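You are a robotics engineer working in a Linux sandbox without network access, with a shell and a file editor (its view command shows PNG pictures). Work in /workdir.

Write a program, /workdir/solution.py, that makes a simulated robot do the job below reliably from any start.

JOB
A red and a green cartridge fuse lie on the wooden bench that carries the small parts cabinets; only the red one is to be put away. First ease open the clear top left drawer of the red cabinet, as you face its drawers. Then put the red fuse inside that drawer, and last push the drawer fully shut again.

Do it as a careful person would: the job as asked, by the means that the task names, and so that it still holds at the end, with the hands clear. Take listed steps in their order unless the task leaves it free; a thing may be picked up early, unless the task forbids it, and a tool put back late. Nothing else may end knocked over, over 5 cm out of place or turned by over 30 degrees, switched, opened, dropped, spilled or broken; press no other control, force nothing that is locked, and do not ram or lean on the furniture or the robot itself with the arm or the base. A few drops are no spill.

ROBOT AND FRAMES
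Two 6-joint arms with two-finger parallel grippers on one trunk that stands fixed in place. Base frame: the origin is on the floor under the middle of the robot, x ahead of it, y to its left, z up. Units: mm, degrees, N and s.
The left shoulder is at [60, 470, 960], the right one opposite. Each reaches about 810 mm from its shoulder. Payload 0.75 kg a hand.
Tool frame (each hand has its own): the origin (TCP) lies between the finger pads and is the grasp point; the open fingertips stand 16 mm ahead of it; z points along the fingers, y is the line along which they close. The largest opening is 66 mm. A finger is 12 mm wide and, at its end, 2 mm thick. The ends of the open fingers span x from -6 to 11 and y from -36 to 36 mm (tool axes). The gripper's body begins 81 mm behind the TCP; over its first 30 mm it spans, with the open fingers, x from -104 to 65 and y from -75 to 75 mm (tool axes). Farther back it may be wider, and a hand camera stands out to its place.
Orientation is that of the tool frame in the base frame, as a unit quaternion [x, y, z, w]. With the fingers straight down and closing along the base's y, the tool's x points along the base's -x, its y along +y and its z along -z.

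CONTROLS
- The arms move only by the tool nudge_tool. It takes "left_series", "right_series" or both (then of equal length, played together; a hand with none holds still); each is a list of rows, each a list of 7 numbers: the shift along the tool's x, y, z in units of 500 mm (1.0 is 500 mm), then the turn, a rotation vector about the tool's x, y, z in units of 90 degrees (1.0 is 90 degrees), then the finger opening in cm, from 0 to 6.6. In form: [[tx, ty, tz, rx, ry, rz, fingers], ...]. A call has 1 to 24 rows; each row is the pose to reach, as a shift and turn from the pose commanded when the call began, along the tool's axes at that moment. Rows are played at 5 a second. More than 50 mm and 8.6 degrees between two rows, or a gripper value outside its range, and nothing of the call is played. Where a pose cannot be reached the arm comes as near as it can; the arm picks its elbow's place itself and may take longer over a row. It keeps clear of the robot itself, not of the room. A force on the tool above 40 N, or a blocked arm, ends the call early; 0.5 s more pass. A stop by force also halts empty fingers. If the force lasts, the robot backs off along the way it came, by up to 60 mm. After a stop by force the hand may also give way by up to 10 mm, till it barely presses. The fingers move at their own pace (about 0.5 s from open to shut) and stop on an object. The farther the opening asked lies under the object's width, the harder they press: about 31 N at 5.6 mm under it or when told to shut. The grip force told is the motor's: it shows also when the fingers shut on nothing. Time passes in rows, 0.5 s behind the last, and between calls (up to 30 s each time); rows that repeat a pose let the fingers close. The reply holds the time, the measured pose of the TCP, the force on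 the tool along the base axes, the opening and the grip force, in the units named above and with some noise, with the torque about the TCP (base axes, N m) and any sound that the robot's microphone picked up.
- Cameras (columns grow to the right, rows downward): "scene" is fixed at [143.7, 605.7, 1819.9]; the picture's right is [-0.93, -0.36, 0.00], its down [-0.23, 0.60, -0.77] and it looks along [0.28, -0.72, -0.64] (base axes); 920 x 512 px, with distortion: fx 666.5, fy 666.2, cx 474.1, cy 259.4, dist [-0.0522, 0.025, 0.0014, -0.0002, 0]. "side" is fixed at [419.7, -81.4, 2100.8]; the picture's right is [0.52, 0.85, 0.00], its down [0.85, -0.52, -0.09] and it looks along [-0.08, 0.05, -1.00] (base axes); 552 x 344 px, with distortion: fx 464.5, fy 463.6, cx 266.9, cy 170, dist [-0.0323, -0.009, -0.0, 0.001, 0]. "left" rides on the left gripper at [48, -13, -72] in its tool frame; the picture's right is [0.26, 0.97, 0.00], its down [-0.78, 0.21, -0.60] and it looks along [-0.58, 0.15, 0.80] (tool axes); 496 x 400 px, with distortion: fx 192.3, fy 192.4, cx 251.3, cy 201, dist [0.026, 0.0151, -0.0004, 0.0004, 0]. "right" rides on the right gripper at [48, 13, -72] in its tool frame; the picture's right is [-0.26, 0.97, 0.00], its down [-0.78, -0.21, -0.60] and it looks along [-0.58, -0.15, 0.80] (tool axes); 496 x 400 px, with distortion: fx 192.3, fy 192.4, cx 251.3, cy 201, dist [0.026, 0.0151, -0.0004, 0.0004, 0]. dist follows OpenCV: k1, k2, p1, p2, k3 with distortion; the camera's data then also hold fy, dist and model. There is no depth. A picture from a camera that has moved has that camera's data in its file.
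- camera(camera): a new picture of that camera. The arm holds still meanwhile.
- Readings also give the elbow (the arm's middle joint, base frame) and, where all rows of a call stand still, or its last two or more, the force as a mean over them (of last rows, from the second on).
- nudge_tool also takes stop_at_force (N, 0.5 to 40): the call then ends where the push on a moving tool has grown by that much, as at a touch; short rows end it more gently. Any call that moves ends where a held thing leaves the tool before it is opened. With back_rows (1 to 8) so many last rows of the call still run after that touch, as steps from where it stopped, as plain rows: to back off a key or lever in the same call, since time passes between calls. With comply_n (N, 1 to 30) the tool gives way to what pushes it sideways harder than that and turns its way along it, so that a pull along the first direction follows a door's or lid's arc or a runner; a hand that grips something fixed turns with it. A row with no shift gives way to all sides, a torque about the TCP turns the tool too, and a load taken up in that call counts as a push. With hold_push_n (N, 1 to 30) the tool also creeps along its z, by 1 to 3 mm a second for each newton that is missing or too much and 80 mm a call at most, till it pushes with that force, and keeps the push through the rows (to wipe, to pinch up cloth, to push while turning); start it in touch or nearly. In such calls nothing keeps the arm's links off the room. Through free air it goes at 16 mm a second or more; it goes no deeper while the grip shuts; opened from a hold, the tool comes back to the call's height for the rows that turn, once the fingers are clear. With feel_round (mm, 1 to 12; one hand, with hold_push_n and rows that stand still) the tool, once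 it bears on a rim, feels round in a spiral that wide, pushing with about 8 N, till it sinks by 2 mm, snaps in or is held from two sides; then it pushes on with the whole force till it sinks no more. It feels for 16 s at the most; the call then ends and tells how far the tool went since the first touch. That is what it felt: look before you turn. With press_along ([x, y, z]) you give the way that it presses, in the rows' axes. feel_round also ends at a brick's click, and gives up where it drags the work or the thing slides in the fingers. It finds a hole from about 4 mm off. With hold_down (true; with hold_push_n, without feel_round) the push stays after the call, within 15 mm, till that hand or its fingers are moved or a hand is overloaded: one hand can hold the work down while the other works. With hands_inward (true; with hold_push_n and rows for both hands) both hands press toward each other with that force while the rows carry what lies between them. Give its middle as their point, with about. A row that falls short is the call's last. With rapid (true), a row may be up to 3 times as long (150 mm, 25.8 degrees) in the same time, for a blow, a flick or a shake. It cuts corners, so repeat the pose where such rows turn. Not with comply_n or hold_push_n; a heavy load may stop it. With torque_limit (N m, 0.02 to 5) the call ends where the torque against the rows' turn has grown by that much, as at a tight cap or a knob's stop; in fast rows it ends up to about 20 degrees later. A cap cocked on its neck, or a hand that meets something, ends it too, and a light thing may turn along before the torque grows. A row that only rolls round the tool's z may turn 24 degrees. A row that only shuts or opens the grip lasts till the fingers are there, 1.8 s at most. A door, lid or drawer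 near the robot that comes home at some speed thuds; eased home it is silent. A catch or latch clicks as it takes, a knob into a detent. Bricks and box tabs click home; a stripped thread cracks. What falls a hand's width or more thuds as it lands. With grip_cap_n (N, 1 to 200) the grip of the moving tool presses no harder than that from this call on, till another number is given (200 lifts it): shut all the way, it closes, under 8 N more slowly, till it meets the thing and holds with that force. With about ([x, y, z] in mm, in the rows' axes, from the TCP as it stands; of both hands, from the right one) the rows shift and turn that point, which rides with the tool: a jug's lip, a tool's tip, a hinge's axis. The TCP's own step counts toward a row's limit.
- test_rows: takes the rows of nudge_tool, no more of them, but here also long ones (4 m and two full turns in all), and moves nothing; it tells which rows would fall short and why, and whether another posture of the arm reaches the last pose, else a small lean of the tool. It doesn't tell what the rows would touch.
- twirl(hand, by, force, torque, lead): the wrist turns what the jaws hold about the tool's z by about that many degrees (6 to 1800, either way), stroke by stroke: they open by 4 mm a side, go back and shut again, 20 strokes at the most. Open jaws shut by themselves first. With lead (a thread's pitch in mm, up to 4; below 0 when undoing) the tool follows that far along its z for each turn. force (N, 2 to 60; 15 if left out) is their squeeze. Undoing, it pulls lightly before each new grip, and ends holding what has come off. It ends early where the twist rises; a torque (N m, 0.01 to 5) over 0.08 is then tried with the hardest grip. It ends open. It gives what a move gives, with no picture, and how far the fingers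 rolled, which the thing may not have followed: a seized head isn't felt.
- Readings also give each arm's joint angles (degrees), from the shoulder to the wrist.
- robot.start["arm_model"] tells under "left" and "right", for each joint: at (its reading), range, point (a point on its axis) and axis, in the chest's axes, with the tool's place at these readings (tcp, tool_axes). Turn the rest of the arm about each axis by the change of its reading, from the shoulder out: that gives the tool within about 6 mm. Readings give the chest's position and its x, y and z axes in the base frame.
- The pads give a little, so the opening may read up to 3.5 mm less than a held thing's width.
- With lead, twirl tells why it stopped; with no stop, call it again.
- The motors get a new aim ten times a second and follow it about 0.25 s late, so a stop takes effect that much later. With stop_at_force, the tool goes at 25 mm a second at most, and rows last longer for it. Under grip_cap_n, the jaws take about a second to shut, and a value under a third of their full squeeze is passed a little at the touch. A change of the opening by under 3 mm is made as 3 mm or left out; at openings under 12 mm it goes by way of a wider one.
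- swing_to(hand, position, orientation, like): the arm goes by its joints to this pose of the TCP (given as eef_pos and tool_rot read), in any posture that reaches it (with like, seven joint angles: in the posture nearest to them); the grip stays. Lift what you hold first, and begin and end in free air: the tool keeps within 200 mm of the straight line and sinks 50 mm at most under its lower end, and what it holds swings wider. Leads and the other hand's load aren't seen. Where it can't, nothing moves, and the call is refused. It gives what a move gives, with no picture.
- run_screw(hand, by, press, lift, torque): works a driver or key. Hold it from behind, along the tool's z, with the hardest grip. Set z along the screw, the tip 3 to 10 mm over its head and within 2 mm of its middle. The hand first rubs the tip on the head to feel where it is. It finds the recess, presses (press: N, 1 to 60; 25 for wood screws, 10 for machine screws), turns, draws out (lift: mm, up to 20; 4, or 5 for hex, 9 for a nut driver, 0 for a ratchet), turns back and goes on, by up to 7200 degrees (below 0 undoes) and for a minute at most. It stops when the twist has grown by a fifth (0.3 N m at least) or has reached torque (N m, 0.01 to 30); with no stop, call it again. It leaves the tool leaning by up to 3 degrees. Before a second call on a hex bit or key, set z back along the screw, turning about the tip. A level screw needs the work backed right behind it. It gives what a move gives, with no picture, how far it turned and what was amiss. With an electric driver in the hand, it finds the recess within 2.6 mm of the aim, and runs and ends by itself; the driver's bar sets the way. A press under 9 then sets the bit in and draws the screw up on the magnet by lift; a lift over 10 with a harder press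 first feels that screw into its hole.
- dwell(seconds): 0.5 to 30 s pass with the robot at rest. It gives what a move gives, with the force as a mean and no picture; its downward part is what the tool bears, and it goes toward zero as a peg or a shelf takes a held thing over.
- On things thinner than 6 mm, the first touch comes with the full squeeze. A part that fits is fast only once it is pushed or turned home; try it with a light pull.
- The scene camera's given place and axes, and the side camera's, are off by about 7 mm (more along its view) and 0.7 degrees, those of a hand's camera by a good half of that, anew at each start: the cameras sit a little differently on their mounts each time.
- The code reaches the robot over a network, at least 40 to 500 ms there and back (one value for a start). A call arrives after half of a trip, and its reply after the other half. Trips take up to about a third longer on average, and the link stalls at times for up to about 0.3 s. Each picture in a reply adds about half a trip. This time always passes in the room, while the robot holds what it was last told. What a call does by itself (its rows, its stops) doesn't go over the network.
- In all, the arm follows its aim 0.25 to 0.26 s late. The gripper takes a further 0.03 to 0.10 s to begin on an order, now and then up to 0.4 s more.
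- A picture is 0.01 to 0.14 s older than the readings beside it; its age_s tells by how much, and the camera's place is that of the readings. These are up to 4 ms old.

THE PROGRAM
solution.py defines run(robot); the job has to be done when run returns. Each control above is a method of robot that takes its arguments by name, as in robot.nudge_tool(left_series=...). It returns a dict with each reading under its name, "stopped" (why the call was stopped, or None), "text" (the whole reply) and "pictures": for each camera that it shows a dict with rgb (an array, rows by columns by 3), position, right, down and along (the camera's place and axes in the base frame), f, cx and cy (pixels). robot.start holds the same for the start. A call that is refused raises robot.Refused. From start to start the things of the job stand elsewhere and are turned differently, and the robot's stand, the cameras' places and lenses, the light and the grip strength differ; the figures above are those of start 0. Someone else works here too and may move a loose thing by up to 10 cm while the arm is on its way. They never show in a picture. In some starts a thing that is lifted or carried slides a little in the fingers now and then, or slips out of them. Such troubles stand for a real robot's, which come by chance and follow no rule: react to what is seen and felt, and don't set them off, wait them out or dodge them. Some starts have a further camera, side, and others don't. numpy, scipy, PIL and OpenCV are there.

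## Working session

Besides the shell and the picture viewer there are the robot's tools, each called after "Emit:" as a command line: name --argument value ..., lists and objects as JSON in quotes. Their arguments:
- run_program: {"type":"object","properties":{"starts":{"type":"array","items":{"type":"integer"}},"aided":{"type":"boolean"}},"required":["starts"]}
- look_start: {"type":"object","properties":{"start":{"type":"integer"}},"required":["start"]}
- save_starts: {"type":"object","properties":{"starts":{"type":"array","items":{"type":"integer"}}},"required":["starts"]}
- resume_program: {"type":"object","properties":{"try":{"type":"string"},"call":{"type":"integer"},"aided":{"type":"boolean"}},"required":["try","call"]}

Start 0 reads:
t: 0.0
left_eef_pos: [300.7, 470.3, 1158.4]
left_tool_rot: [-0.001, 1.0, 0.001, -0.003]
left_contact_force: [0.6, -0.1, -0.3]
left_ft_torque: [-0.05, 0.05, -0.01]
left_gripper_width: 66.0
left_finger_force: 0.1
left_joint angles: [0.0, -19.2, 0.0, 90.7, -0.1, 108.8, 0.0]
left_elbow: [18.0, 470.0, 1263.2]
right_eef_pos: [300.2, -469.9, 1158.5]
right_tool_rot: [0.002, 1.0, 0.001, -0.003]
right_contact_force: [0.0, 1.0, -0.1]
right_ft_torque: [0.01, -0.03, 0.0]
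right_gripper_width: 66.0
right_finger_force: 0.2
right_joint angles: [0.0, -19.3, 0.0, 90.8, 0.1, 108.9, 0.1]
right_elbow: [17.0, -470.0, 1262.9]
chest position: [0.1, -0.0, 959.9]
chest axes: [[1.0, 0.0, 0.0], [0.0, 1.0, 0.0], [0.0, 0.0, 1.0]]
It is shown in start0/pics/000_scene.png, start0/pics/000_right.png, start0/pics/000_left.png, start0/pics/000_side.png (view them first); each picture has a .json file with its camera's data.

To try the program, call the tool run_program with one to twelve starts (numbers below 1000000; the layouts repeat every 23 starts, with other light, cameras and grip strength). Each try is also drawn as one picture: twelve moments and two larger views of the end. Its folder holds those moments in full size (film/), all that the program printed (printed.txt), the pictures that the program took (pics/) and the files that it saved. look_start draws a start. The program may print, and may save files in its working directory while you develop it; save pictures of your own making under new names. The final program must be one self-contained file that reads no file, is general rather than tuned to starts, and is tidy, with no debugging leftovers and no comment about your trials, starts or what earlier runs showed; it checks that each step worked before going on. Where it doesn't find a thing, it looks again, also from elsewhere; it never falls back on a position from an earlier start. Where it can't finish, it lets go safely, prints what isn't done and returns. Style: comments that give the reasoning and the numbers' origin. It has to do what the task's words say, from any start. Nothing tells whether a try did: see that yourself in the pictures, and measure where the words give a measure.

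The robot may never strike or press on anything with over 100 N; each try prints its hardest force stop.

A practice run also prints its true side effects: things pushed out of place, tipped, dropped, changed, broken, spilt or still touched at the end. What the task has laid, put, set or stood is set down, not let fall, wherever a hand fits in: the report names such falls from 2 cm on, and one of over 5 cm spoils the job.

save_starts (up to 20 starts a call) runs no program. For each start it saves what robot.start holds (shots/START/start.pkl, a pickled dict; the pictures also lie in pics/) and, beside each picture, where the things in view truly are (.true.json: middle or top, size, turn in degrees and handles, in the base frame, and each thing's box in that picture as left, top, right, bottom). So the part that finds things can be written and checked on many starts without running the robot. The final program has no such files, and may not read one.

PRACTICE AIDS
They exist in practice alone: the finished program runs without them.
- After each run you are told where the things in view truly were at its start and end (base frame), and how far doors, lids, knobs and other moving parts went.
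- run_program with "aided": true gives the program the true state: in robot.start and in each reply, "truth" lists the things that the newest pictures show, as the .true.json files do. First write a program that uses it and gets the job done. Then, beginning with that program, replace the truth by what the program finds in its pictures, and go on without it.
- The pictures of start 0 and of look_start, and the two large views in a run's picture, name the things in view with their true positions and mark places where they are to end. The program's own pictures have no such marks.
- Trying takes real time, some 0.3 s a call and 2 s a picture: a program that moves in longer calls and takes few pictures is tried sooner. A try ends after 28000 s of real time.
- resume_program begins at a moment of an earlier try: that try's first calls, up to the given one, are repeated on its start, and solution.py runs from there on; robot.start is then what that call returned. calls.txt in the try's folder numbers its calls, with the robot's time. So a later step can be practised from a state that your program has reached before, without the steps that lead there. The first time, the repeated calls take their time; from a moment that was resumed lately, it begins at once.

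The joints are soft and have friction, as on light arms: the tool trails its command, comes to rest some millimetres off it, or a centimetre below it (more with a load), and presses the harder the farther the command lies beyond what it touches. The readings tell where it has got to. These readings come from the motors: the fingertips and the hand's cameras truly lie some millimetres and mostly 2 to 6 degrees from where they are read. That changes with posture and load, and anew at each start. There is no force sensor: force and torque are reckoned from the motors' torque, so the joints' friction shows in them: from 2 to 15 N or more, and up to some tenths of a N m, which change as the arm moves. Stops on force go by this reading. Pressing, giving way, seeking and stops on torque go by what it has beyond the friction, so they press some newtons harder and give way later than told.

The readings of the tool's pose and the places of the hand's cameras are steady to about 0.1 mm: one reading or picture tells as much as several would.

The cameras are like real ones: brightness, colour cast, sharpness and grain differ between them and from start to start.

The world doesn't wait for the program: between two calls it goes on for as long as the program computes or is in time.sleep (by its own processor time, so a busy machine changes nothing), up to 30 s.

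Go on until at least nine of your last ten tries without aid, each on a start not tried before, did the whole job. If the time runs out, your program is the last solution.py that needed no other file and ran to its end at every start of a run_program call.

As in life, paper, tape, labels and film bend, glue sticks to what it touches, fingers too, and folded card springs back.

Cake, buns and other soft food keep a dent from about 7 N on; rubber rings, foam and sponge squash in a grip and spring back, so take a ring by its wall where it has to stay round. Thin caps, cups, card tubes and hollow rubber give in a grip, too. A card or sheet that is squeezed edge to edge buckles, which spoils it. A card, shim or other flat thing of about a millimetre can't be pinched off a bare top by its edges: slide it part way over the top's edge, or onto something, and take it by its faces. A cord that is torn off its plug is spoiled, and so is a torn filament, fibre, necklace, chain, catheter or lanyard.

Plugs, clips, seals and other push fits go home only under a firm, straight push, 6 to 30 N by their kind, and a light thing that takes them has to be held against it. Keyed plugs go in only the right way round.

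```bash
cd /workdir; ls -laR . | head -50; cat start0/pics/*.json | head -150; nproc; python3 -c "import cv2, scipy, numpy; print(cv2.__version__, scipy.__version__, numpy.__version__)"
```

```text
.:
total 16
drwxr-xr-x  4 agent agent 4096 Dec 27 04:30 .
drwxr-xr-x 22 root  root  4096 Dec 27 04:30 ..
drwxr-xr-x  2 agent agent 4096 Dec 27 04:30 pics
drwxr-xr-x  3 agent agent 4096 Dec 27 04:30 start0

./pics:
total 8
drwxr-xr-x 2 agent agent 4096 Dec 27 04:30 .
drwxr-xr-x 4 agent agent 4096 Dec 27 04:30 ..

./start0:
total 12
drwxr-xr-x 3 agent agent 4096 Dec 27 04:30 .
drwxr-xr-x 4 agent agent 4096 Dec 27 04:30 ..
drwxr-xr-x 2 agent agent 4096 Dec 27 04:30 pics

./start0/pics:
total 1584
drwxr-xr-x 2 agent agent   4096 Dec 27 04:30 .
drwxr-xr-x 3 agent agent   4096 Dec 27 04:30 ..
-rw-r--r-- 1 agent agent    273 Jan  1  1970 000_left.json
-rw-r--r-- 1 agent agent 309924 Jan  1  1970 000_left.png
-rw-r--r-- 1 agent agent    276 Jan  1  1970 000_right.json
-rw-r--r-- 1 agent agent 263852 Jan  1  1970 000_right.png
-rw-r--r-- 1 agent agent    274 Jan  1  1970 000_scene.json
-rw-r--r-- 1 agent agent 718480 Jan  1  1970 000_scene.png
-rw-r--r-- 1 agent agent    266 Jan  1  1970 000_side.json
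-rw-r--r-- 1 agent agent 297634 Jan  1  1970 000_side.png
{"position": [252.8, 456.9, 1230.6], "right": [-0.2573, 0.9664, 0.0033], "down": [0.7789, 0.2054, 0.5925], "along": [0.5719, 0.1551, -0.8055], "f": 192.3, "cx": 251.3, "cy": 201.0, "fy": 192.4, "dist": [0.026, 0.0151, -0.0004, 0.0004, 0], "model": "radial", "age_s": 0.026}{"position": [253.3, -456.8, 1230.6], "right": [0.2602, 0.9656, -0.0002], "down": [0.7785, -0.2096, 0.5916], "along": [0.5712, -0.1541, -0.8062], "f": 192.3, "cx": 251.3, "cy": 201.0, "fy": 192.4, "dist": [0.026, 0.0151, -0.0004, 0.0004, 0], "model": "radial", "age_s": 0.025}{"position": [143.7, 605.7, 1819.9], "right": [-0.9319, -0.3628, 0.0], "down": [-0.2322, 0.5965, -0.7683], "along": [0.2787, -0.716, -0.6401], "f": 666.5, "cx": 474.1, "cy": 259.4, "fy": 666.2, "dist": [-0.0522, 0.025, 0.0014, -0.0002, 0], "model": "radial", "age_s": 0.014}{"position": [419.7, -81.4, 2100.8], "right": [0.5249, 0.8512, 0.0], "down": [0.8474, -0.5226, -0.094], "along": [-0.08, 0.0493, -0.9956], "f": 464.5, "cx": 266.9, "cy": 170.0, "fy": 463.6, "dist": [-0.0323, -0.009, -0.0, 0.001, 0], "model": "radial", "age_s": 0.03}2
4.12.0 1.16.1 2.3.5
```

View /workdir/start0/pics/000_scene.png

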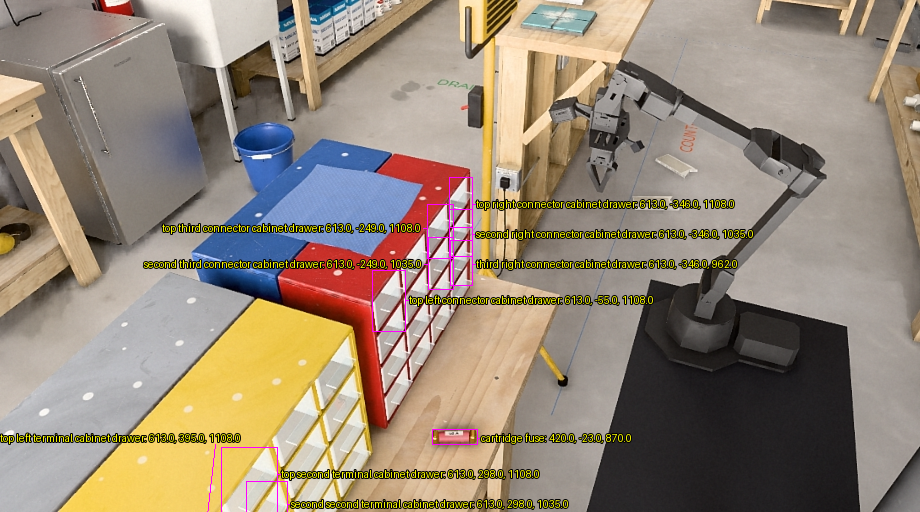

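View /workdir/start0/pics/000_right.png

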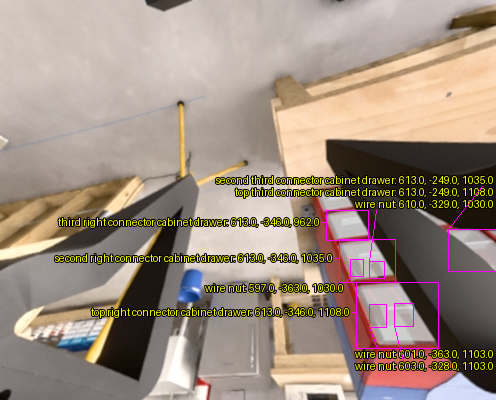

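View /workdir/start0/pics/000_left.png

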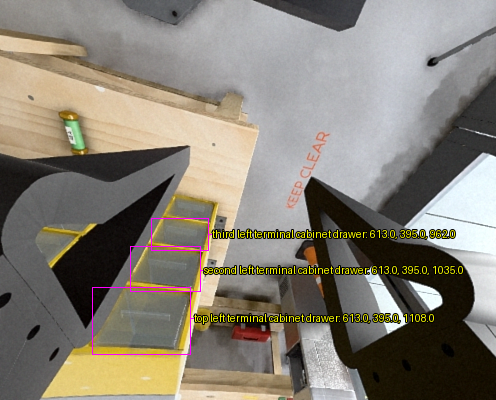

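View /workdir/start0/pics/000_side.png

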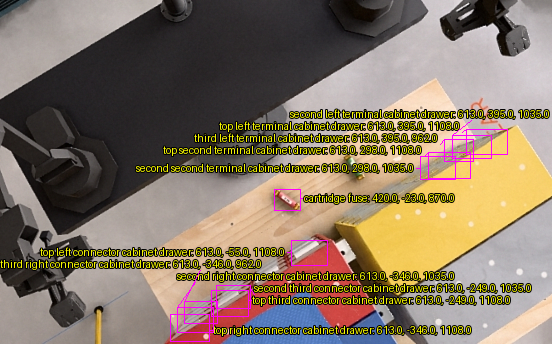

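Emit:
save_starts --starts '[0,1,2,3,4,5,6,7,8,9,10,11,12,13,14,15,16,17,18,19]'

```text
shots/0: start.pkl, pics/000_scene.true.json, pics/000_right.true.json, pics/000_left.true.json, pics/000_side.true.json
shots/1: start.pkl, pics/000_scene.true.json, pics/000_right.true.json, pics/000_left.true.json, pics/000_side.true.json
shots/2: start.pkl, pics/000_scene.true.json, pics/000_right.true.json, pics/000_left.true.json, pics/000_side.true.json
shots/3: start.pkl, pics/000_scene.true.json, pics/000_right.true.json, pics/000_left.true.json, pics/000_side.true.json
shots/4: start.pkl, pics/000_scene.true.json, pics/000_right.true.json, pics/000_left.true.json, pics/000_side.true.json
shots/5: start.pkl, pics/000_scene.true.json, pics/000_right.true.json, pics/000_left.true.json, pics/000_side.true.json
shots/6: start.pkl, pics/000_scene.true.json, pics/000_right.true.json, pics/000_left.true.json, pics/000_side.true.json
shots/7: start.pkl, pics/000_scene.true.json, pics/000_right.true.json, pics/000_left.true.json, pics/000_side.true.json
shots/8: start.pkl, pics/000_scene.true.json, pics/000_right.true.json, pics/000_left.true.json, pics/000_side.true.json
shots/9: start.pkl, pics/000_scene.true.json, pics/000_right.true.json, pics/000_left.true.json, pics/000_side.true.json
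shots/10: start.pkl, pics/000_scene.true.json, pics/000_right.true.json, pics/000_left.true.json, pics/000_side.true.json
shots/11: start.pkl, pics/000_scene.true.json, pics/000_right.true.json, pics/000_left.true.json, pics/000_side.true.json
shots/12: start.pkl, pics/000_scene.true.json, pics/000_right.true.json, pics/000_left.true.json, pics/000_side.true.json
shots/13: start.pkl, pics/000_scene.true.json, pics/000_right.true.json, pics/000_left.true.json, pics/000_side.true.json
shots/14: start.pkl, pics/000_scene.true.json, pics/000_right.true.json, pics/000_left.true.json, pics/000_side.true.json
shots/15: start.pkl, pics/000_scene.true.json, pics/000_right.true.json, pics/000_left.true.json, pics/000_side.true.json
shots/16: start.pkl, pics/000_scene.true.json, pics/000_right.true.json, pics/000_left.true.json, pics/000_side.true.json
shots/17: start.pkl, pics/000_scene.true.json, pics/000_right.true.json, pics/000_left.true.json, pics/000_side.true.json
shots/18: start.pkl, pics/000_scene.true.json, pics/000_right.true.json, pics/000_left.true.json, pics/000_side.true.json
shots/19: start.pkl, pics/000_scene.true.json, pics/000_right.true.json, pics/000_left.true.json, pics/000_side.true.json
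```

Emit:
save_starts --starts '[20,21,22,23,24,25,26,27,28,29,30,31,32,33,34,35,36,37,38,39]'

```text
shots/20: start.pkl, pics/000_scene.true.json, pics/000_right.true.json, pics/000_left.true.json, pics/000_side.true.json
shots/21: start.pkl, pics/000_scene.true.json, pics/000_right.true.json, pics/000_left.true.json, pics/000_side.true.json
shots/22: start.pkl, pics/000_scene.true.json, pics/000_right.true.json, pics/000_left.true.json, pics/000_side.true.json
shots/23: start.pkl, pics/000_scene.true.json, pics/000_right.true.json, pics/000_left.true.json, pics/000_side.true.json
shots/24: start.pkl, pics/000_scene.true.json, pics/000_right.true.json, pics/000_left.true.json, pics/000_side.true.json
shots/25: start.pkl, pics/000_scene.true.json, pics/000_right.true.json, pics/000_left.true.json, pics/000_side.true.json
shots/26: start.pkl, pics/000_scene.true.json, pics/000_right.true.json, pics/000_left.true.json, pics/000_side.true.json
shots/27: start.pkl, pics/000_scene.true.json, pics/000_right.true.json, pics/000_left.true.json, pics/000_side.true.json
shots/28: start.pkl, pics/000_scene.true.json, pics/000_right.true.json, pics/000_left.true.json, pics/000_side.true.json
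shots/29: start.pkl, pics/000_scene.true.json, pics/000_right.true.json, pics/000_left.true.json, pics/000_side.true.json
shots/30: start.pkl, pics/000_scene.true.json, pics/000_right.true.json, pics/000_left.true.json, pics/000_side.true.json
shots/31: start.pkl, pics/000_scene.true.json, pics/000_right.true.json, pics/000_left.true.json, pics/000_side.true.json
shots/32: start.pkl, pics/000_scene.true.json, pics/000_right.true.json, pics/000_left.true.json, pics/000_side.true.json
shots/33: start.pkl, pics/000_scene.true.json, pics/000_right.true.json, pics/000_left.true.json, pics/000_side.true.json
shots/34: start.pkl, pics/000_scene.true.json, pics/000_right.true.json, pics/000_left.true.json, pics/000_side.true.json
shots/35: start.pkl, pics/000_scene.true.json, pics/000_right.true.json, pics/000_left.true.json, pics/000_side.true.json
shots/36: start.pkl, pics/000_scene.true.json, pics/000_right.true.json, pics/000_left.true.json, pics/000_side.true.json
shots/37: start.pkl, pics/000_scene.true.json, pics/000_right.true.json, pics/000_left.true.json, pics/000_side.true.json
shots/38: start.pkl, pics/000_scene.true.json, pics/000_right.true.json, pics/000_left.true.json, pics/000_side.true.json
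shots/39: start.pkl, pics/000_scene.true.json, pics/000_right.true.json, pics/000_left.true.json, pics/000_side.true.json
```

```bash
cd /workdir; ls shots/0 shots/0/pics; cat shots/0/pics/000_scene.true.json; echo; python3 -c "
import pickle
s=pickle.load(open('shots/0/start.pkl','rb'))
for k,v in s.items():
    if k=='pictures':
        for c,p in v.items(): print(c,{a:(b if a!='rgb' else b.shape) for a,b in p.items()})
    else: print(k,repr(v))
"
```

```text
shots/0:
pics
start.pkl

shots/0/pics:
000_left.json
000_left.png
000_left.true.json
000_right.json
000_right.png
000_right.true.json
000_scene.json
000_scene.png
000_scene.true.json
000_side.json
000_side.png
000_side.true.json
{"time_s": 0.0, "things": [{"name": "top left connector cabinet drawer", "centre": [613.0, -55.0, 1108.0], "handles": [[530.0, -55.0, 1123.0]], "moves": "slides", "axis": [-1.0, 0.0, 0.0], "now": 0.0, "shut_open": [0.0, 125.0], "box": [372, 270, 405, 331]}, {"name": "cartridge fuse", "centre": [420.0, -23.0, 870.0], "size": [76.0, 20.0, 20.0], "yaw": -157.0, "tilt": 0, "foot_top_z": [860.0, 880.0], "box": [432, 429, 477, 444]}, {"name": "top left terminal cabinet drawer", "centre": [613.0, 395.0, 1108.0], "handles": [[530.0, 395.0, 1123.0]], "moves": "slides", "axis": [-1.0, 0.0, 0.0], "now": 0.0, "shut_open": [0.0, 125.0], "box": [207, 515, 223, 528]}, {"name": "wire nut", "centre": [601.0, -363.0, 1103.0], "size": [16.0, 16.0, 25.0], "yaw": 2.0, "tilt": 0, "foot_top_z": [1091.0, 1116.0]}, {"name": "wire nut", "centre": [603.0, -328.0, 1103.0], "size": [16.0, 16.0, 25.0], "yaw": 3.0, "tilt": 0, "foot_top_z": [1091.0, 1116.0]}, {"name": "top right connector cabinet drawer", "centre": [613.0, -346.0, 1108.0], "handles": [[530.0, -346.0, 1123.0]], "moves": "slides", "axis": [-1.0, 0.0, 0.0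], "now": 0.0, "shut_open": [0.0, 125.0], "box": [449, 177, 472, 227]}, {"name": "wire nut", "centre": [597.0, -363.0, 1030.0], "size": [16.0, 16.0, 25.0], "yaw": -4.0, "tilt": 0, "foot_top_z": [1018.0, 1043.0]}, {"name": "second left terminal cabinet drawer", "centre": [613.0, 395.0, 1035.0], "handles": [[530.0, 395.0, 1050.0]], "moves": "slides", "axis": [-1.0, 0.0, 0.0], "now": 0.0, "shut_open": [0.0, 125.0]}, {"name": "second right connector cabinet drawer", "centre": [613.0, -346.0, 1035.0], "handles": [[530.0, -346.0, 1050.0]], "moves": "slides", "axis": [-1.0, 0.0, 0.0], "now": 0.0, "shut_open": [0.0, 125.0], "box": [449, 209, 472, 256]}, {"name": "top second terminal cabinet drawer", "centre": [613.0, 298.0, 1108.0], "handles": [[530.0, 298.0, 1123.0]], "moves": "slides", "axis": [-1.0, 0.0, 0.0], "now": 0.0, "shut_open": [0.0, 125.0], "box": [221, 447, 277, 528]}, {"name": "wire nut", "centre": [610.0, -329.0, 1030.0], "size": [16.0, 16.0, 25.0], "yaw": -5.0, "tilt": 0, "foot_top_z": [1018.0, 1043.0]}, {"name": "third left terminal cabinet drawer", "centre": [613.0, 395.0, 962.0], "handles": [[530.0, 395.0, 977.0]], "moves": "slides", "axis": [-1.0, 0.0, 0.0], "now": 0.0, "shut_open": [0.0, 125.0]}, {"name": "second second terminal cabinet drawer", "centre": [613.0, 298.0, 1035.0], "handles": [[530.0, 298.0, 1050.0]], "moves": "slides", "axis": [-1.0, 0.0, 0.0], "now": 0.0, "shut_open": [0.0, 125.0], "box": [246, 481, 287, 528]}, {"name": "top third connector cabinet drawer", "centre": [613.0, -249.0, 1108.0], "handles": [[530.0, -249.0, 1123.0]], "moves": "slides", "axis": [-1.0, 0.0, 0.0], "now": 0.0, "shut_open": [0.0, 125.0], "box": [427, 204, 453, 258]}, {"name": "third right connector cabinet drawer", "centre": [613.0, -346.0, 962.0], "handles": [[530.0, -346.0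, 977.0]], "moves": "slides", "axis": [-1.0, 0.0, 0.0], "now": 0.0, "shut_open": [0.0, 125.0], "box": [450, 240, 472, 285]}, {"name": "second third connector cabinet drawer", "centre": [613.0, -249.0, 1035.0], "handles": [[530.0, -249.0, 1050.0]], "moves": "slides", "axis": [-1.0, 0.0, 0.0], "now": 0.0, "shut_open": [0.0, 125.0], "box": [428, 237, 453, 289]}]}
stopped None
text 't: 0.0\nleft_eef_pos: [300.7, 470.3, 1158.4]\nleft_tool_rot: [-0.001, 1.0, 0.001, -0.003]\nleft_contact_force: [0.6, -0.1, -0.3]\nleft_ft_torque: [-0.05, 0.05, -0.01]\nleft_gripper_width: 66.0\nleft_finger_force: 0.1\nleft_joint angles: [0.0, -19.2, 0.0, 90.7, -0.1, 108.8, 0.0]\nleft_elbow: [18.0, 470.0, 1263.2]\nright_eef_pos: [300.2, -469.9, 1158.5]\nright_tool_rot: [0.002, 1.0, 0.001, -0.003]\nright_contact_force: [0.0, 1.0, -0.1]\nright_ft_torque: [0.01, -0.03, 0.0]\nright_gripper_width: 66.0\nright_finger_force: 0.2\nright_joint angles: [0.0, -19.3, 0.0, 90.8, 0.1, 108.9, 0.1]\nright_elbow: [17.0, -470.0, 1262.9]\nchest position: [0.1, -0.0, 959.9]\nchest axes: [[1.0, 0.0, 0.0], [0.0, 1.0, 0.0], [0.0, 0.0, 1.0]]'
t 0.0
left_eef_pos [300.7, 470.3, 1158.4]
left_tool_rot [-0.001, 1.0, 0.001, -0.003]
left_contact_force [0.6, -0.1, -0.3]
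left_ft_torque [-0.05, 0.05, -0.01]
left_gripper_width 66.0
left_finger_force 0.1
left_joint angles [0.0, -19.2, 0.0, 90.7, -0.1, 108.8, 0.0]
left_elbow [18.0, 470.0, 1263.2]
right_eef_pos [300.2, -469.9, 1158.5]
right_tool_rot [0.002, 1.0, 0.001, -0.003]
right_contact_force [0.0, 1.0, -0.1]
right_ft_torque [0.01, -0.03, 0.0]
right_gripper_width 66.0
right_finger_force 0.2
right_joint angles [0.0, -19.3, 0.0, 90.8, 0.1, 108.9, 0.1]
right_elbow [17.0, -470.0, 1262.9]
chest position [0.1, -0.0, 959.9]
chest axes [[1.0, 0.0, 0.0], [0.0, 1.0, 0.0], [0.0, 0.0, 1.0]]
scene {'position': array([ 143.7,  605.7, 1819.9]), 'right': array([-0.9319, -0.3628,  0.    ]), 'down': array([-0.2322,  0.5965, -0.7683]), 'along': array([ 0.2787, -0.716 , -0.6401]), 'f': 666.5, 'cx': 474.1, 'cy': 259.4, 'fy': 666.2, 'dist': array([-0.0522,  0.025 ,  0.0014, -0.0002,  0.    ]), 'model': 'radial', 'age_s': 0.014, 'rgb': (512, 920, 3)}
right {'position': array([ 253.3, -456.8, 1230.6]), 'right': array([ 2.602e-01,  9.656e-01, -2.000e-04]), 'down': array([ 0.7785, -0.2096,  0.5916]), 'along': array([ 0.5712, -0.1541, -0.8062]), 'f': 192.3, 'cx': 251.3, 'cy': 201.0, 'fy': 192.4, 'dist': array([ 0.026 ,  0.0151, -0.0004,  0.0004,  0.    ]), 'model': 'radial', 'age_s': 0.025, 'rgb': (400, 496, 3)}
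left {'position': array([ 252.8,  456.9, 1230.6]), 'right': array([-0.2573,  0.9664,  0.0033]), 'down': array([0.7789, 0.2054, 0.5925]), 'along': array([ 0.5719,  0.1551, -0.8055]), 'f': 192.3, 'cx': 251.3, 'cy': 201.0, 'fy': 192.4, 'dist': array([ 0.026 ,  0.0151, -0.0004,  0.0004,  0.    ]), 'model': 'radial', 'age_s': 0.026, 'rgb': (400, 496, 3)}
side {'position': array([ 419.7,  -81.4, 2100.8]), 'right': array([0.5249, 0.8512, 0.    ]), 'down': array([ 0.8474, -0.5226, -0.094 ]), 'along': array([-0.08  ,  0.0493, -0.9956]), 'f': 464.5, 'cx': 266.9, 'cy': 170.0, 'fy': 463.6, 'dist': array([-0.0323, -0.009 , -0.    ,  0.001 ,  0.    ]), 'model': 'radial', 'age_s': 0.03, 'rgb': (344, 552, 3)}
arm_model {'left': {'at': [0.01, -19.21, 0.0, 90.73, -0.1, 108.85, 0.05], 'range': [[-175.0, 175.0], [-104.0, 70.0], [0.0, 0.0], [2.0, 178.0], [-175.0, 175.0], [-105.0, 126.0], [-175.0, 175.0]], 'point': [[60.0, 470.0, -48.0], [60.0, 470.0, 0.0], [60.0, 470.0, 0.0], [17.5, 470.0, 302.9], [207.2, 470.0, 366.3], [302.0, 469.9, 398.0], [301.4, 470.1, 293.3]], 'axis': [[0.0, 0.0, -1.0], [0.0002, 1.0, 0.0], [0.0, 0.0, 0.0], [0.0002, 1.0, 0.0], [-0.9484, 0.0002, -0.317], [-0.0003, 1.0, 0.0017], [0.0064, -0.0017, 1.0]], 'slides': [False, False, False, False, False, False, False], 'tcp': [300.8, 470.3, 198.3], 'tool_axes': [[-1.0, -0.002, 0.0056], [-0.002, 1.0, 0.0017], [-0.0056, 0.0017, -1.0]]}, 'right': {'at': [-0.03, -19.31, 0.0, 90.76, 0.08, 108.92, 0.14], 'range': [[-175.0, 175.0], [-104.0, 70.0], [0.0, 0.0], [2.0, 178.0], [-175.0, 175.0], [-105.0, 126.0], [-175.0, 175.0]], 'point': [[60.0, -470.0, -48.1], [60.0, -470.0, 0.0], [60.0, -470.0, 0.0], [17.0, -470.0, 302.8], [206.6, -470.1, 366.4], [301.4, -470.1, 398.2], [300.7, -470.0, 293.5]], 'axis': [[0.0, 0.0, 1.0], [0.0006, 1.0, 0.0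], [0.0, 0.0, 0.0], [0.0006, 1.0, 0.0], [0.9481, -0.0005, 0.3181], [0.0002, 1.0, 0.0013], [-0.0065, 0.0013, -1.0]], 'slides': [False, False, False, False, False, False, False], 'tcp': [300.2, -469.9, 198.5], 'tool_axes': [[-1.0, 0.0034, 0.0057], [0.0034, 1.0, 0.0012], [-0.0057, 0.0013, -1.0]]}}
```

```bash
cd /workdir; cat > summ.py <<'E'
import pickle,json,glob,sys,numpy as np
for s in range(40):
    st=pickle.load(open(f'shots/{s}/start.pkl','rb'))
    th={}
    for f in glob.glob(f'shots/{s}/pics/*.true.json'):
        for t in json.load(open(f))['things']:
            th.setdefault(t['name'],t)
    d=th.get('top left connector cabinet drawer')
    others=[n for n in th if 'drawer' not in n and 'nut' not in n]
    print(s,list(st['pictures']),st['chest position'],st['left_eef_pos'],st['pictures']['scene']['position'],st['pictures']['scene']['rgb'].shape,st['pictures']['left']['rgb'].shape)
    print('    ',d and (d['centre'],d['handles'],d['axis']),[(n,th[n]['centre'],th[n].get('yaw')) for n in others])
E
python3 summ.py
```

```text
0 ['scene', 'right', 'left', 'side'] [0.1, -0.0, 959.9] [300.7, 470.3, 1158.4] [ 143.7  605.7 1819.9] (512, 920, 3) (400, 496, 3)
     ([613.0, -55.0, 1108.0], [[530.0, -55.0, 1123.0]], [-1.0, 0.0, 0.0]) [('cartridge fuse', [420.0, -23.0, 870.0], -157.0)]
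1 ['scene', 'right', 'left', 'side'] [0.0, 0.0, 960.0] [300.4, 469.8, 1158.5] [ -83.  -641.4 2160.3] (512, 920, 3) (400, 496, 3)
     ([613.0, -55.0, 1108.0], [[530.0, -55.0, 1123.0]], [-1.0, 0.0, 0.0]) [('cartridge fuse', [436.0, 164.0, 870.0], 145.0)]
2 ['scene', 'right', 'left', 'side'] [0.2, -0.2, 960.0] [300.5, 470.4, 1157.7] [  15.8 -459.  1870.4] (512, 920, 3) (400, 496, 3)
     ([613.0, -55.0, 1108.0], [[530.0, -55.0, 1123.0]], [-1.0, 0.0, 0.0]) [('cartridge fuse', [448.0, -62.0, 870.0], -166.0)]
3 ['scene', 'right', 'left', 'side'] [0.1, 0.1, 959.8] [300.5, 470.3, 1157.7] [-122.   466.3 1792.9] (512, 920, 3) (400, 496, 3)
     ([563.0, -5.0, 1108.0], [[480.0, -5.0, 1123.0]], [-1.0, 0.0, 0.0]) [('cartridge fuse', [349.0, 173.0, 870.0], 104.0)]
4 ['scene', 'right', 'left', 'side'] [-0.1, -0.1, 960.0] [300.8, 470.3, 1157.9] [-323.6  842.1 1822.1] (512, 920, 3) (400, 496, 3)
     ([563.0, -5.0, 1108.0], [[480.0, -5.0, 1123.0]], [-1.0, 0.0, 0.0]) [('cartridge fuse', [340.0, -60.0, 870.0], 26.0)]
5 ['scene', 'right', 'left', 'side'] [-0.1, 0.0, 960.1] [300.2, 470.1, 1158.2] [-108.8 -595.1 1645.2] (512, 920, 3) (400, 496, 3)
     ([613.0, -255.0, 1108.0], [[530.0, -255.0, 1123.0]], [-1.0, 0.0, 0.0]) [('cartridge fuse', [462.0, 77.0, 870.0], 77.0)]
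6 ['scene', 'right', 'left', 'side'] [-0.2, 0.1, 960.2] [300.7, 469.8, 1158.0] [  93.6  679.7 1713.2] (512, 920, 3) (400, 496, 3)
     ([613.0, -55.0, 1108.0], [[530.0, -55.0, 1123.0]], [-1.0, 0.0, 0.0]) [('cartridge fuse', [486.0, -82.0, 870.0], 158.0)]
7 ['scene', 'right', 'left', 'side'] [0.0, -0.1, 959.9] [300.0, 470.2, 1157.9] [ 398.9  650.3 1833.5] (512, 920, 3) (400, 496, 3)
     ([613.0, -5.0, 1108.0], [[530.0, -5.0, 1123.0]], [-1.0, 0.0, 0.0]) [('cartridge fuse', [394.0, 128.0, 870.0], 64.0)]
8 ['scene', 'right', 'left', 'side'] [-0.1, -0.0, 959.9] [300.4, 470.5, 1157.8] [-282.9  459.2 1637.6] (512, 920, 3) (400, 496, 3)
     ([563.0, -5.0, 1108.0], [[480.0, -5.0, 1123.0]], [-1.0, 0.0, 0.0]) [('cartridge fuse', [344.0, 351.0, 870.0], 29.0)]
9 ['scene', 'right', 'left', 'side'] [0.1, -0.0, 960.0] [300.7, 470.2, 1158.3] [-306.8  760.  1891.7] (512, 920, 3) (400, 496, 3)
     ([613.0, -5.0, 1108.0], [[530.0, -5.0, 1123.0]], [-1.0, 0.0, 0.0]) [('cartridge fuse', [415.0, -6.0, 870.0], -22.0)]
10 ['scene', 'right', 'left', 'side'] [0.0, -0.1, 960.0] [300.2, 470.3, 1157.7] [  15.5  651.8 1710.3] (512, 920, 3) (400, 496, 3)
     ([563.0, -5.0, 1108.0], [[480.0, -5.0, 1123.0]], [-1.0, 0.0, 0.0]) [('cartridge fuse', [373.0, 25.0, 870.0], 70.0)]
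11 ['scene', 'right', 'left', 'side'] [-0.1, -0.1, 959.9] [300.4, 470.2, 1158.1] [ 132.5 -568.9 1856.8] (512, 920, 3) (400, 496, 3)
     ([563.0, -55.0, 1108.0], [[480.0, -55.0, 1123.0]], [-1.0, 0.0, 0.0]) [('cartridge fuse', [324.0, 169.0, 870.0], -54.0)]
12 ['scene', 'right', 'left', 'side'] [0.2, 0.1, 960.0] [300.5, 470.5, 1158.0] [-160.3 -581.5 1637.6] (512, 920, 3) (400, 496, 3)
     ([563.0, -5.0, 1108.0], [[480.0, -5.0, 1123.0]], [-1.0, 0.0, 0.0]) [('cartridge fuse', [414.0, 36.0, 870.0], 11.0)]
13 ['scene', 'right', 'left', 'side'] [0.1, -0.1, 960.0] [300.4, 469.7, 1158.3] [ -23.6  662.6 1672.7] (512, 920, 3) (400, 496, 3)
     ([563.0, -5.0, 1108.0], [[480.0, -5.0, 1123.0]], [-1.0, 0.0, 0.0]) [('cartridge fuse', [402.0, 162.0, 870.0], 170.0)]
14 ['scene', 'right', 'left', 'side'] [0.1, -0.1, 960.1] [300.4, 469.7, 1157.8] [ 234.2 -602.2 1854.9] (512, 920, 3) (400, 496, 3)
     ([613.0, 45.0, 1108.0], [[530.0, 45.0, 1123.0]], [-1.0, 0.0, 0.0]) [('cartridge fuse', [481.0, -12.0, 870.0], -73.0)]
15 ['scene', 'right', 'left', 'side'] [0.1, -0.1, 959.9] [300.6, 470.5, 1157.9] [ -34.   591.1 1726.1] (512, 920, 3) (400, 496, 3)
     ([613.0, -55.0, 1108.0], [[530.0, -55.0, 1123.0]], [-1.0, 0.0, 0.0]) [('cartridge fuse', [396.0, -28.0, 870.0], 72.0)]
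16 ['scene', 'right', 'left', 'side'] [0.1, -0.0, 959.8] [300.2, 470.5, 1158.2] [ -43.1 -606.4 1696.1] (512, 920, 3) (400, 496, 3)
     ([613.0, -105.0, 1108.0], [[530.0, -105.0, 1123.0]], [-1.0, 0.0, 0.0]) [('cartridge fuse', [440.0, -76.0, 870.0], 41.0)]
17 ['scene', 'right', 'left', 'side'] [0.1, -0.1, 960.0] [300.5, 470.2, 1157.8] [ 446.9 -610.4 1890.2] (512, 920, 3) (400, 496, 3)
     ([663.0, -55.0, 1108.0], [[580.0, -55.0, 1123.0]], [-1.0, 0.0, 0.0]) [('cartridge fuse', [464.0, -110.0, 870.0], -15.0)]
18 ['scene', 'right', 'left', 'side'] [0.1, 0.1, 960.0] [300.4, 469.6, 1158.3] [ -71.3 -709.7 2113.5] (512, 920, 3) (400, 496, 3)
     ([613.0, -55.0, 1108.0], [[530.0, -55.0, 1123.0]], [-1.0, 0.0, 0.0]) [('cartridge fuse', [404.0, 28.0, 870.0], 154.0)]
19 ['scene', 'right', 'left', 'side'] [-0.0, 0.2, 960.0] [300.2, 470.3, 1158.1] [  -7.7 -763.  2101.9] (512, 920, 3) (400, 496, 3)
     ([663.0, -55.0, 1108.0], [[580.0, -55.0, 1123.0]], [-1.0, 0.0, 0.0]) [('cartridge fuse', [418.0, 192.0, 870.0], 93.0)]
20 ['scene', 'right', 'left', 'side'] [-0.1, 0.1, 960.1] [300.4, 469.9, 1158.5] [-397.7 -737.2 1851.5] (512, 920, 3) (400, 496, 3)
     ([563.0, -5.0, 1108.0], [[480.0, -5.0, 1123.0]], [-1.0, 0.0, 0.0]) [('cartridge fuse', [384.0, -27.0, 870.0], -1.0)]
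21 ['scene', 'right', 'left', 'side'] [0.1, 0.0, 960.0] [300.7, 469.7, 1157.5] [ 151.8 -590.8 1836.7] (512, 920, 3) (400, 496, 3)
     ([613.0, -55.0, 1108.0], [[530.0, -55.0, 1123.0]], [-1.0, 0.0, 0.0]) [('cartridge fuse', [404.0, -160.0, 870.0], -130.0)]
22 ['scene', 'right', 'left', 'side'] [-0.2, 0.1, 960.0] [299.9, 470.3, 1158.1] [  57.4 -522.4 1846.3] (512, 920, 3) (400, 496, 3)
     ([613.0, -55.0, 1108.0], [[530.0, -55.0, 1123.0]], [-1.0, 0.0, 0.0]) [('cartridge fuse', [496.0, 50.0, 870.0], 56.0)]
23 ['scene', 'right', 'left', 'side'] [-0.1, -0.1, 960.1] [300.6, 470.4, 1158.3] [-383.6 -756.5 1813.1] (512, 920, 3) (400, 496, 3)
     ([613.0, -55.0, 1108.0], [[530.0, -55.0, 1123.0]], [-1.0, 0.0, 0.0]) [('cartridge fuse', [420.0, -23.0, 870.0], -157.0)]
24 ['scene', 'right', 'left', 'side'] [0.0, 0.2, 960.2] [300.2, 469.8, 1158.6] [-179.9  722.4 2039.8] (512, 920, 3) (400, 496, 3)
     ([613.0, -55.0, 1108.0], [[530.0, -55.0, 1123.0]], [-1.0, 0.0, 0.0]) [('cartridge fuse', [436.0, 164.0, 870.0], 145.0)]
25 ['scene', 'right', 'left', 'side'] [-0.1, 0.1, 960.2] [300.7, 470.3, 1157.6] [ 182.4  504.9 1911.8] (512, 920, 3) (400, 496, 3)
     ([613.0, -55.0, 1108.0], [[530.0, -55.0, 1123.0]], [-1.0, 0.0, 0.0]) [('cartridge fuse', [448.0, -62.0, 870.0], -166.0)]
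26 ['scene', 'right', 'left', 'side'] [-0.0, 0.0, 959.9] [300.1, 470.4, 1158.0] [-165.7  773.3 2023.6] (512, 920, 3) (400, 496, 3)
     ([563.0, -5.0, 1108.0], [[480.0, -5.0, 1123.0]], [-1.0, 0.0, 0.0]) [('cartridge fuse', [349.0, 173.0, 870.0], 104.0)]
27 ['scene', 'right', 'left', 'side'] [0.0, -0.1, 960.2] [300.7, 470.4, 1157.8] [ 296.4  750.3 1694.2] (512, 920, 3) (400, 496, 3)
     ([563.0, -5.0, 1108.0], [[480.0, -5.0, 1123.0]], [-1.0, 0.0, 0.0]) [('cartridge fuse', [340.0, -60.0, 870.0], 26.0)]
28 ['scene', 'right', 'left', 'side'] [0.0, -0.0, 960.0] [300.4, 470.1, 1158.3] [ -68.1 -399.  1851.1] (512, 920, 3) (400, 496, 3)
     ([613.0, -255.0, 1108.0], [[530.0, -255.0, 1123.0]], [-1.0, 0.0, 0.0]) [('cartridge fuse', [462.0, 77.0, 870.0], 77.0)]
29 ['scene', 'right', 'left', 'side'] [0.0, -0.2, 959.9] [300.6, 469.6, 1158.0] [-135.5 -441.1 1768.1] (512, 920, 3) (400, 496, 3)
     ([613.0, -55.0, 1108.0], [[530.0, -55.0, 1123.0]], [-1.0, 0.0, 0.0]) [('cartridge fuse', [486.0, -82.0, 870.0], 158.0)]
30 ['scene', 'right', 'left', 'side'] [-0.2, -0.0, 960.0] [299.9, 470.2, 1158.0] [ -58.6  579.9 1718.3] (512, 920, 3) (400, 496, 3)
     ([613.0, -5.0, 1108.0], [[530.0, -5.0, 1123.0]], [-1.0, 0.0, 0.0]) [('cartridge fuse', [394.0, 128.0, 870.0], 64.0)]
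31 ['scene', 'right', 'left', 'side'] [-0.1, 0.1, 959.9] [300.3, 470.3, 1158.1] [-148.1  411.2 1817.8] (512, 920, 3) (400, 496, 3)
     ([563.0, -5.0, 1108.0], [[480.0, -5.0, 1123.0]], [-1.0, 0.0, 0.0]) [('cartridge fuse', [344.0, 351.0, 870.0], 29.0)]
32 ['scene', 'right', 'left', 'side'] [0.0, -0.1, 960.1] [300.6, 470.0, 1158.1] [ 223.8 -920.4 2038.1] (512, 920, 3) (400, 496, 3)
     ([613.0, -5.0, 1108.0], [[530.0, -5.0, 1123.0]], [-1.0, 0.0, 0.0]) [('cartridge fuse', [415.0, -6.0, 870.0], -22.0)]
33 ['scene', 'right', 'left', 'side'] [0.0, -0.2, 960.2] [300.2, 470.3, 1158.0] [ 456.3  777.2 1656.9] (512, 920, 3) (400, 496, 3)
     ([563.0, -5.0, 1108.0], [[480.0, -5.0, 1123.0]], [-1.0, 0.0, 0.0]) [('cartridge fuse', [373.0, 25.0, 870.0], 70.0)]
34 ['scene', 'right', 'left', 'side'] [0.1, 0.1, 960.0] [300.2, 469.9, 1158.0] [ 157.2  626.7 1811.6] (512, 920, 3) (400, 496, 3)
     ([563.0, -55.0, 1108.0], [[480.0, -55.0, 1123.0]], [-1.0, 0.0, 0.0]) [('cartridge fuse', [324.0, 169.0, 870.0], -54.0)]
35 ['scene', 'right', 'left', 'side'] [0.1, -0.1, 960.0] [300.5, 470.4, 1157.8] [ 337.2  587.8 1874.5] (512, 920, 3) (400, 496, 3)
     ([563.0, -5.0, 1108.0], [[480.0, -5.0, 1123.0]], [-1.0, 0.0, 0.0]) [('cartridge fuse', [414.0, 36.0, 870.0], 11.0)]
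36 ['scene', 'right', 'left', 'side'] [-0.1, -0.1, 959.9] [300.3, 469.8, 1158.3] [ 186.1 -725.5 1702. ] (512, 920, 3) (400, 496, 3)
     ([563.0, -5.0, 1108.0], [[480.0, -5.0, 1123.0]], [-1.0, 0.0, 0.0]) [('cartridge fuse', [402.0, 162.0, 870.0], 170.0)]
37 ['scene', 'right', 'left', 'side'] [0.0, 0.2, 960.0] [300.4, 469.7, 1157.9] [ 148.6  507.4 1902.3] (512, 920, 3) (400, 496, 3)
     ([613.0, 45.0, 1108.0], [[530.0, 45.0, 1123.0]], [-1.0, 0.0, 0.0]) [('cartridge fuse', [481.0, -12.0, 870.0], -73.0)]
38 ['scene', 'right', 'left', 'side'] [-0.1, 0.1, 960.0] [300.4, 470.3, 1157.8] [ 541.4 -769.7 1674.9] (512, 920, 3) (400, 496, 3)
     ([613.0, -55.0, 1108.0], [[530.0, -55.0, 1123.0]], [-1.0, 0.0, 0.0]) [('cartridge fuse', [396.0, -28.0, 870.0], 72.0)]
39 ['scene', 'right', 'left', 'side'] [-0.0, 0.0, 960.1] [300.1, 470.5, 1158.1] [ 443.2 -542.5 1930.5] (512, 920, 3) (400, 496, 3)
     ([613.0, -105.0, 1108.0], [[530.0, -105.0, 1123.0]], [-1.0, 0.0, 0.0]) [('cartridge fuse', [440.0, -76.0, 870.0], 41.0)]
```

```bash
cd /workdir; mkdir -p v; python3 -c "
import cv2,numpy as np
for k,rng in enumerate([range(0,6),range(6,12),range(12,18),range(18,24)]):
    ims=[cv2.resize(cv2.imread(f'shots/{s}/pics/000_scene.png'),(920,512)) for s in rng]
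    for im,s in zip(ims,rng): cv2.putText(im,str(s),(10,30),0,1,(0,0,255),2)
    cv2.imwrite(f'v/sc{k}.png',np.vstack([np.hstack(ims[i:i+2]) for i in (0,2,4)]))
"
```

```text
(no output)
```

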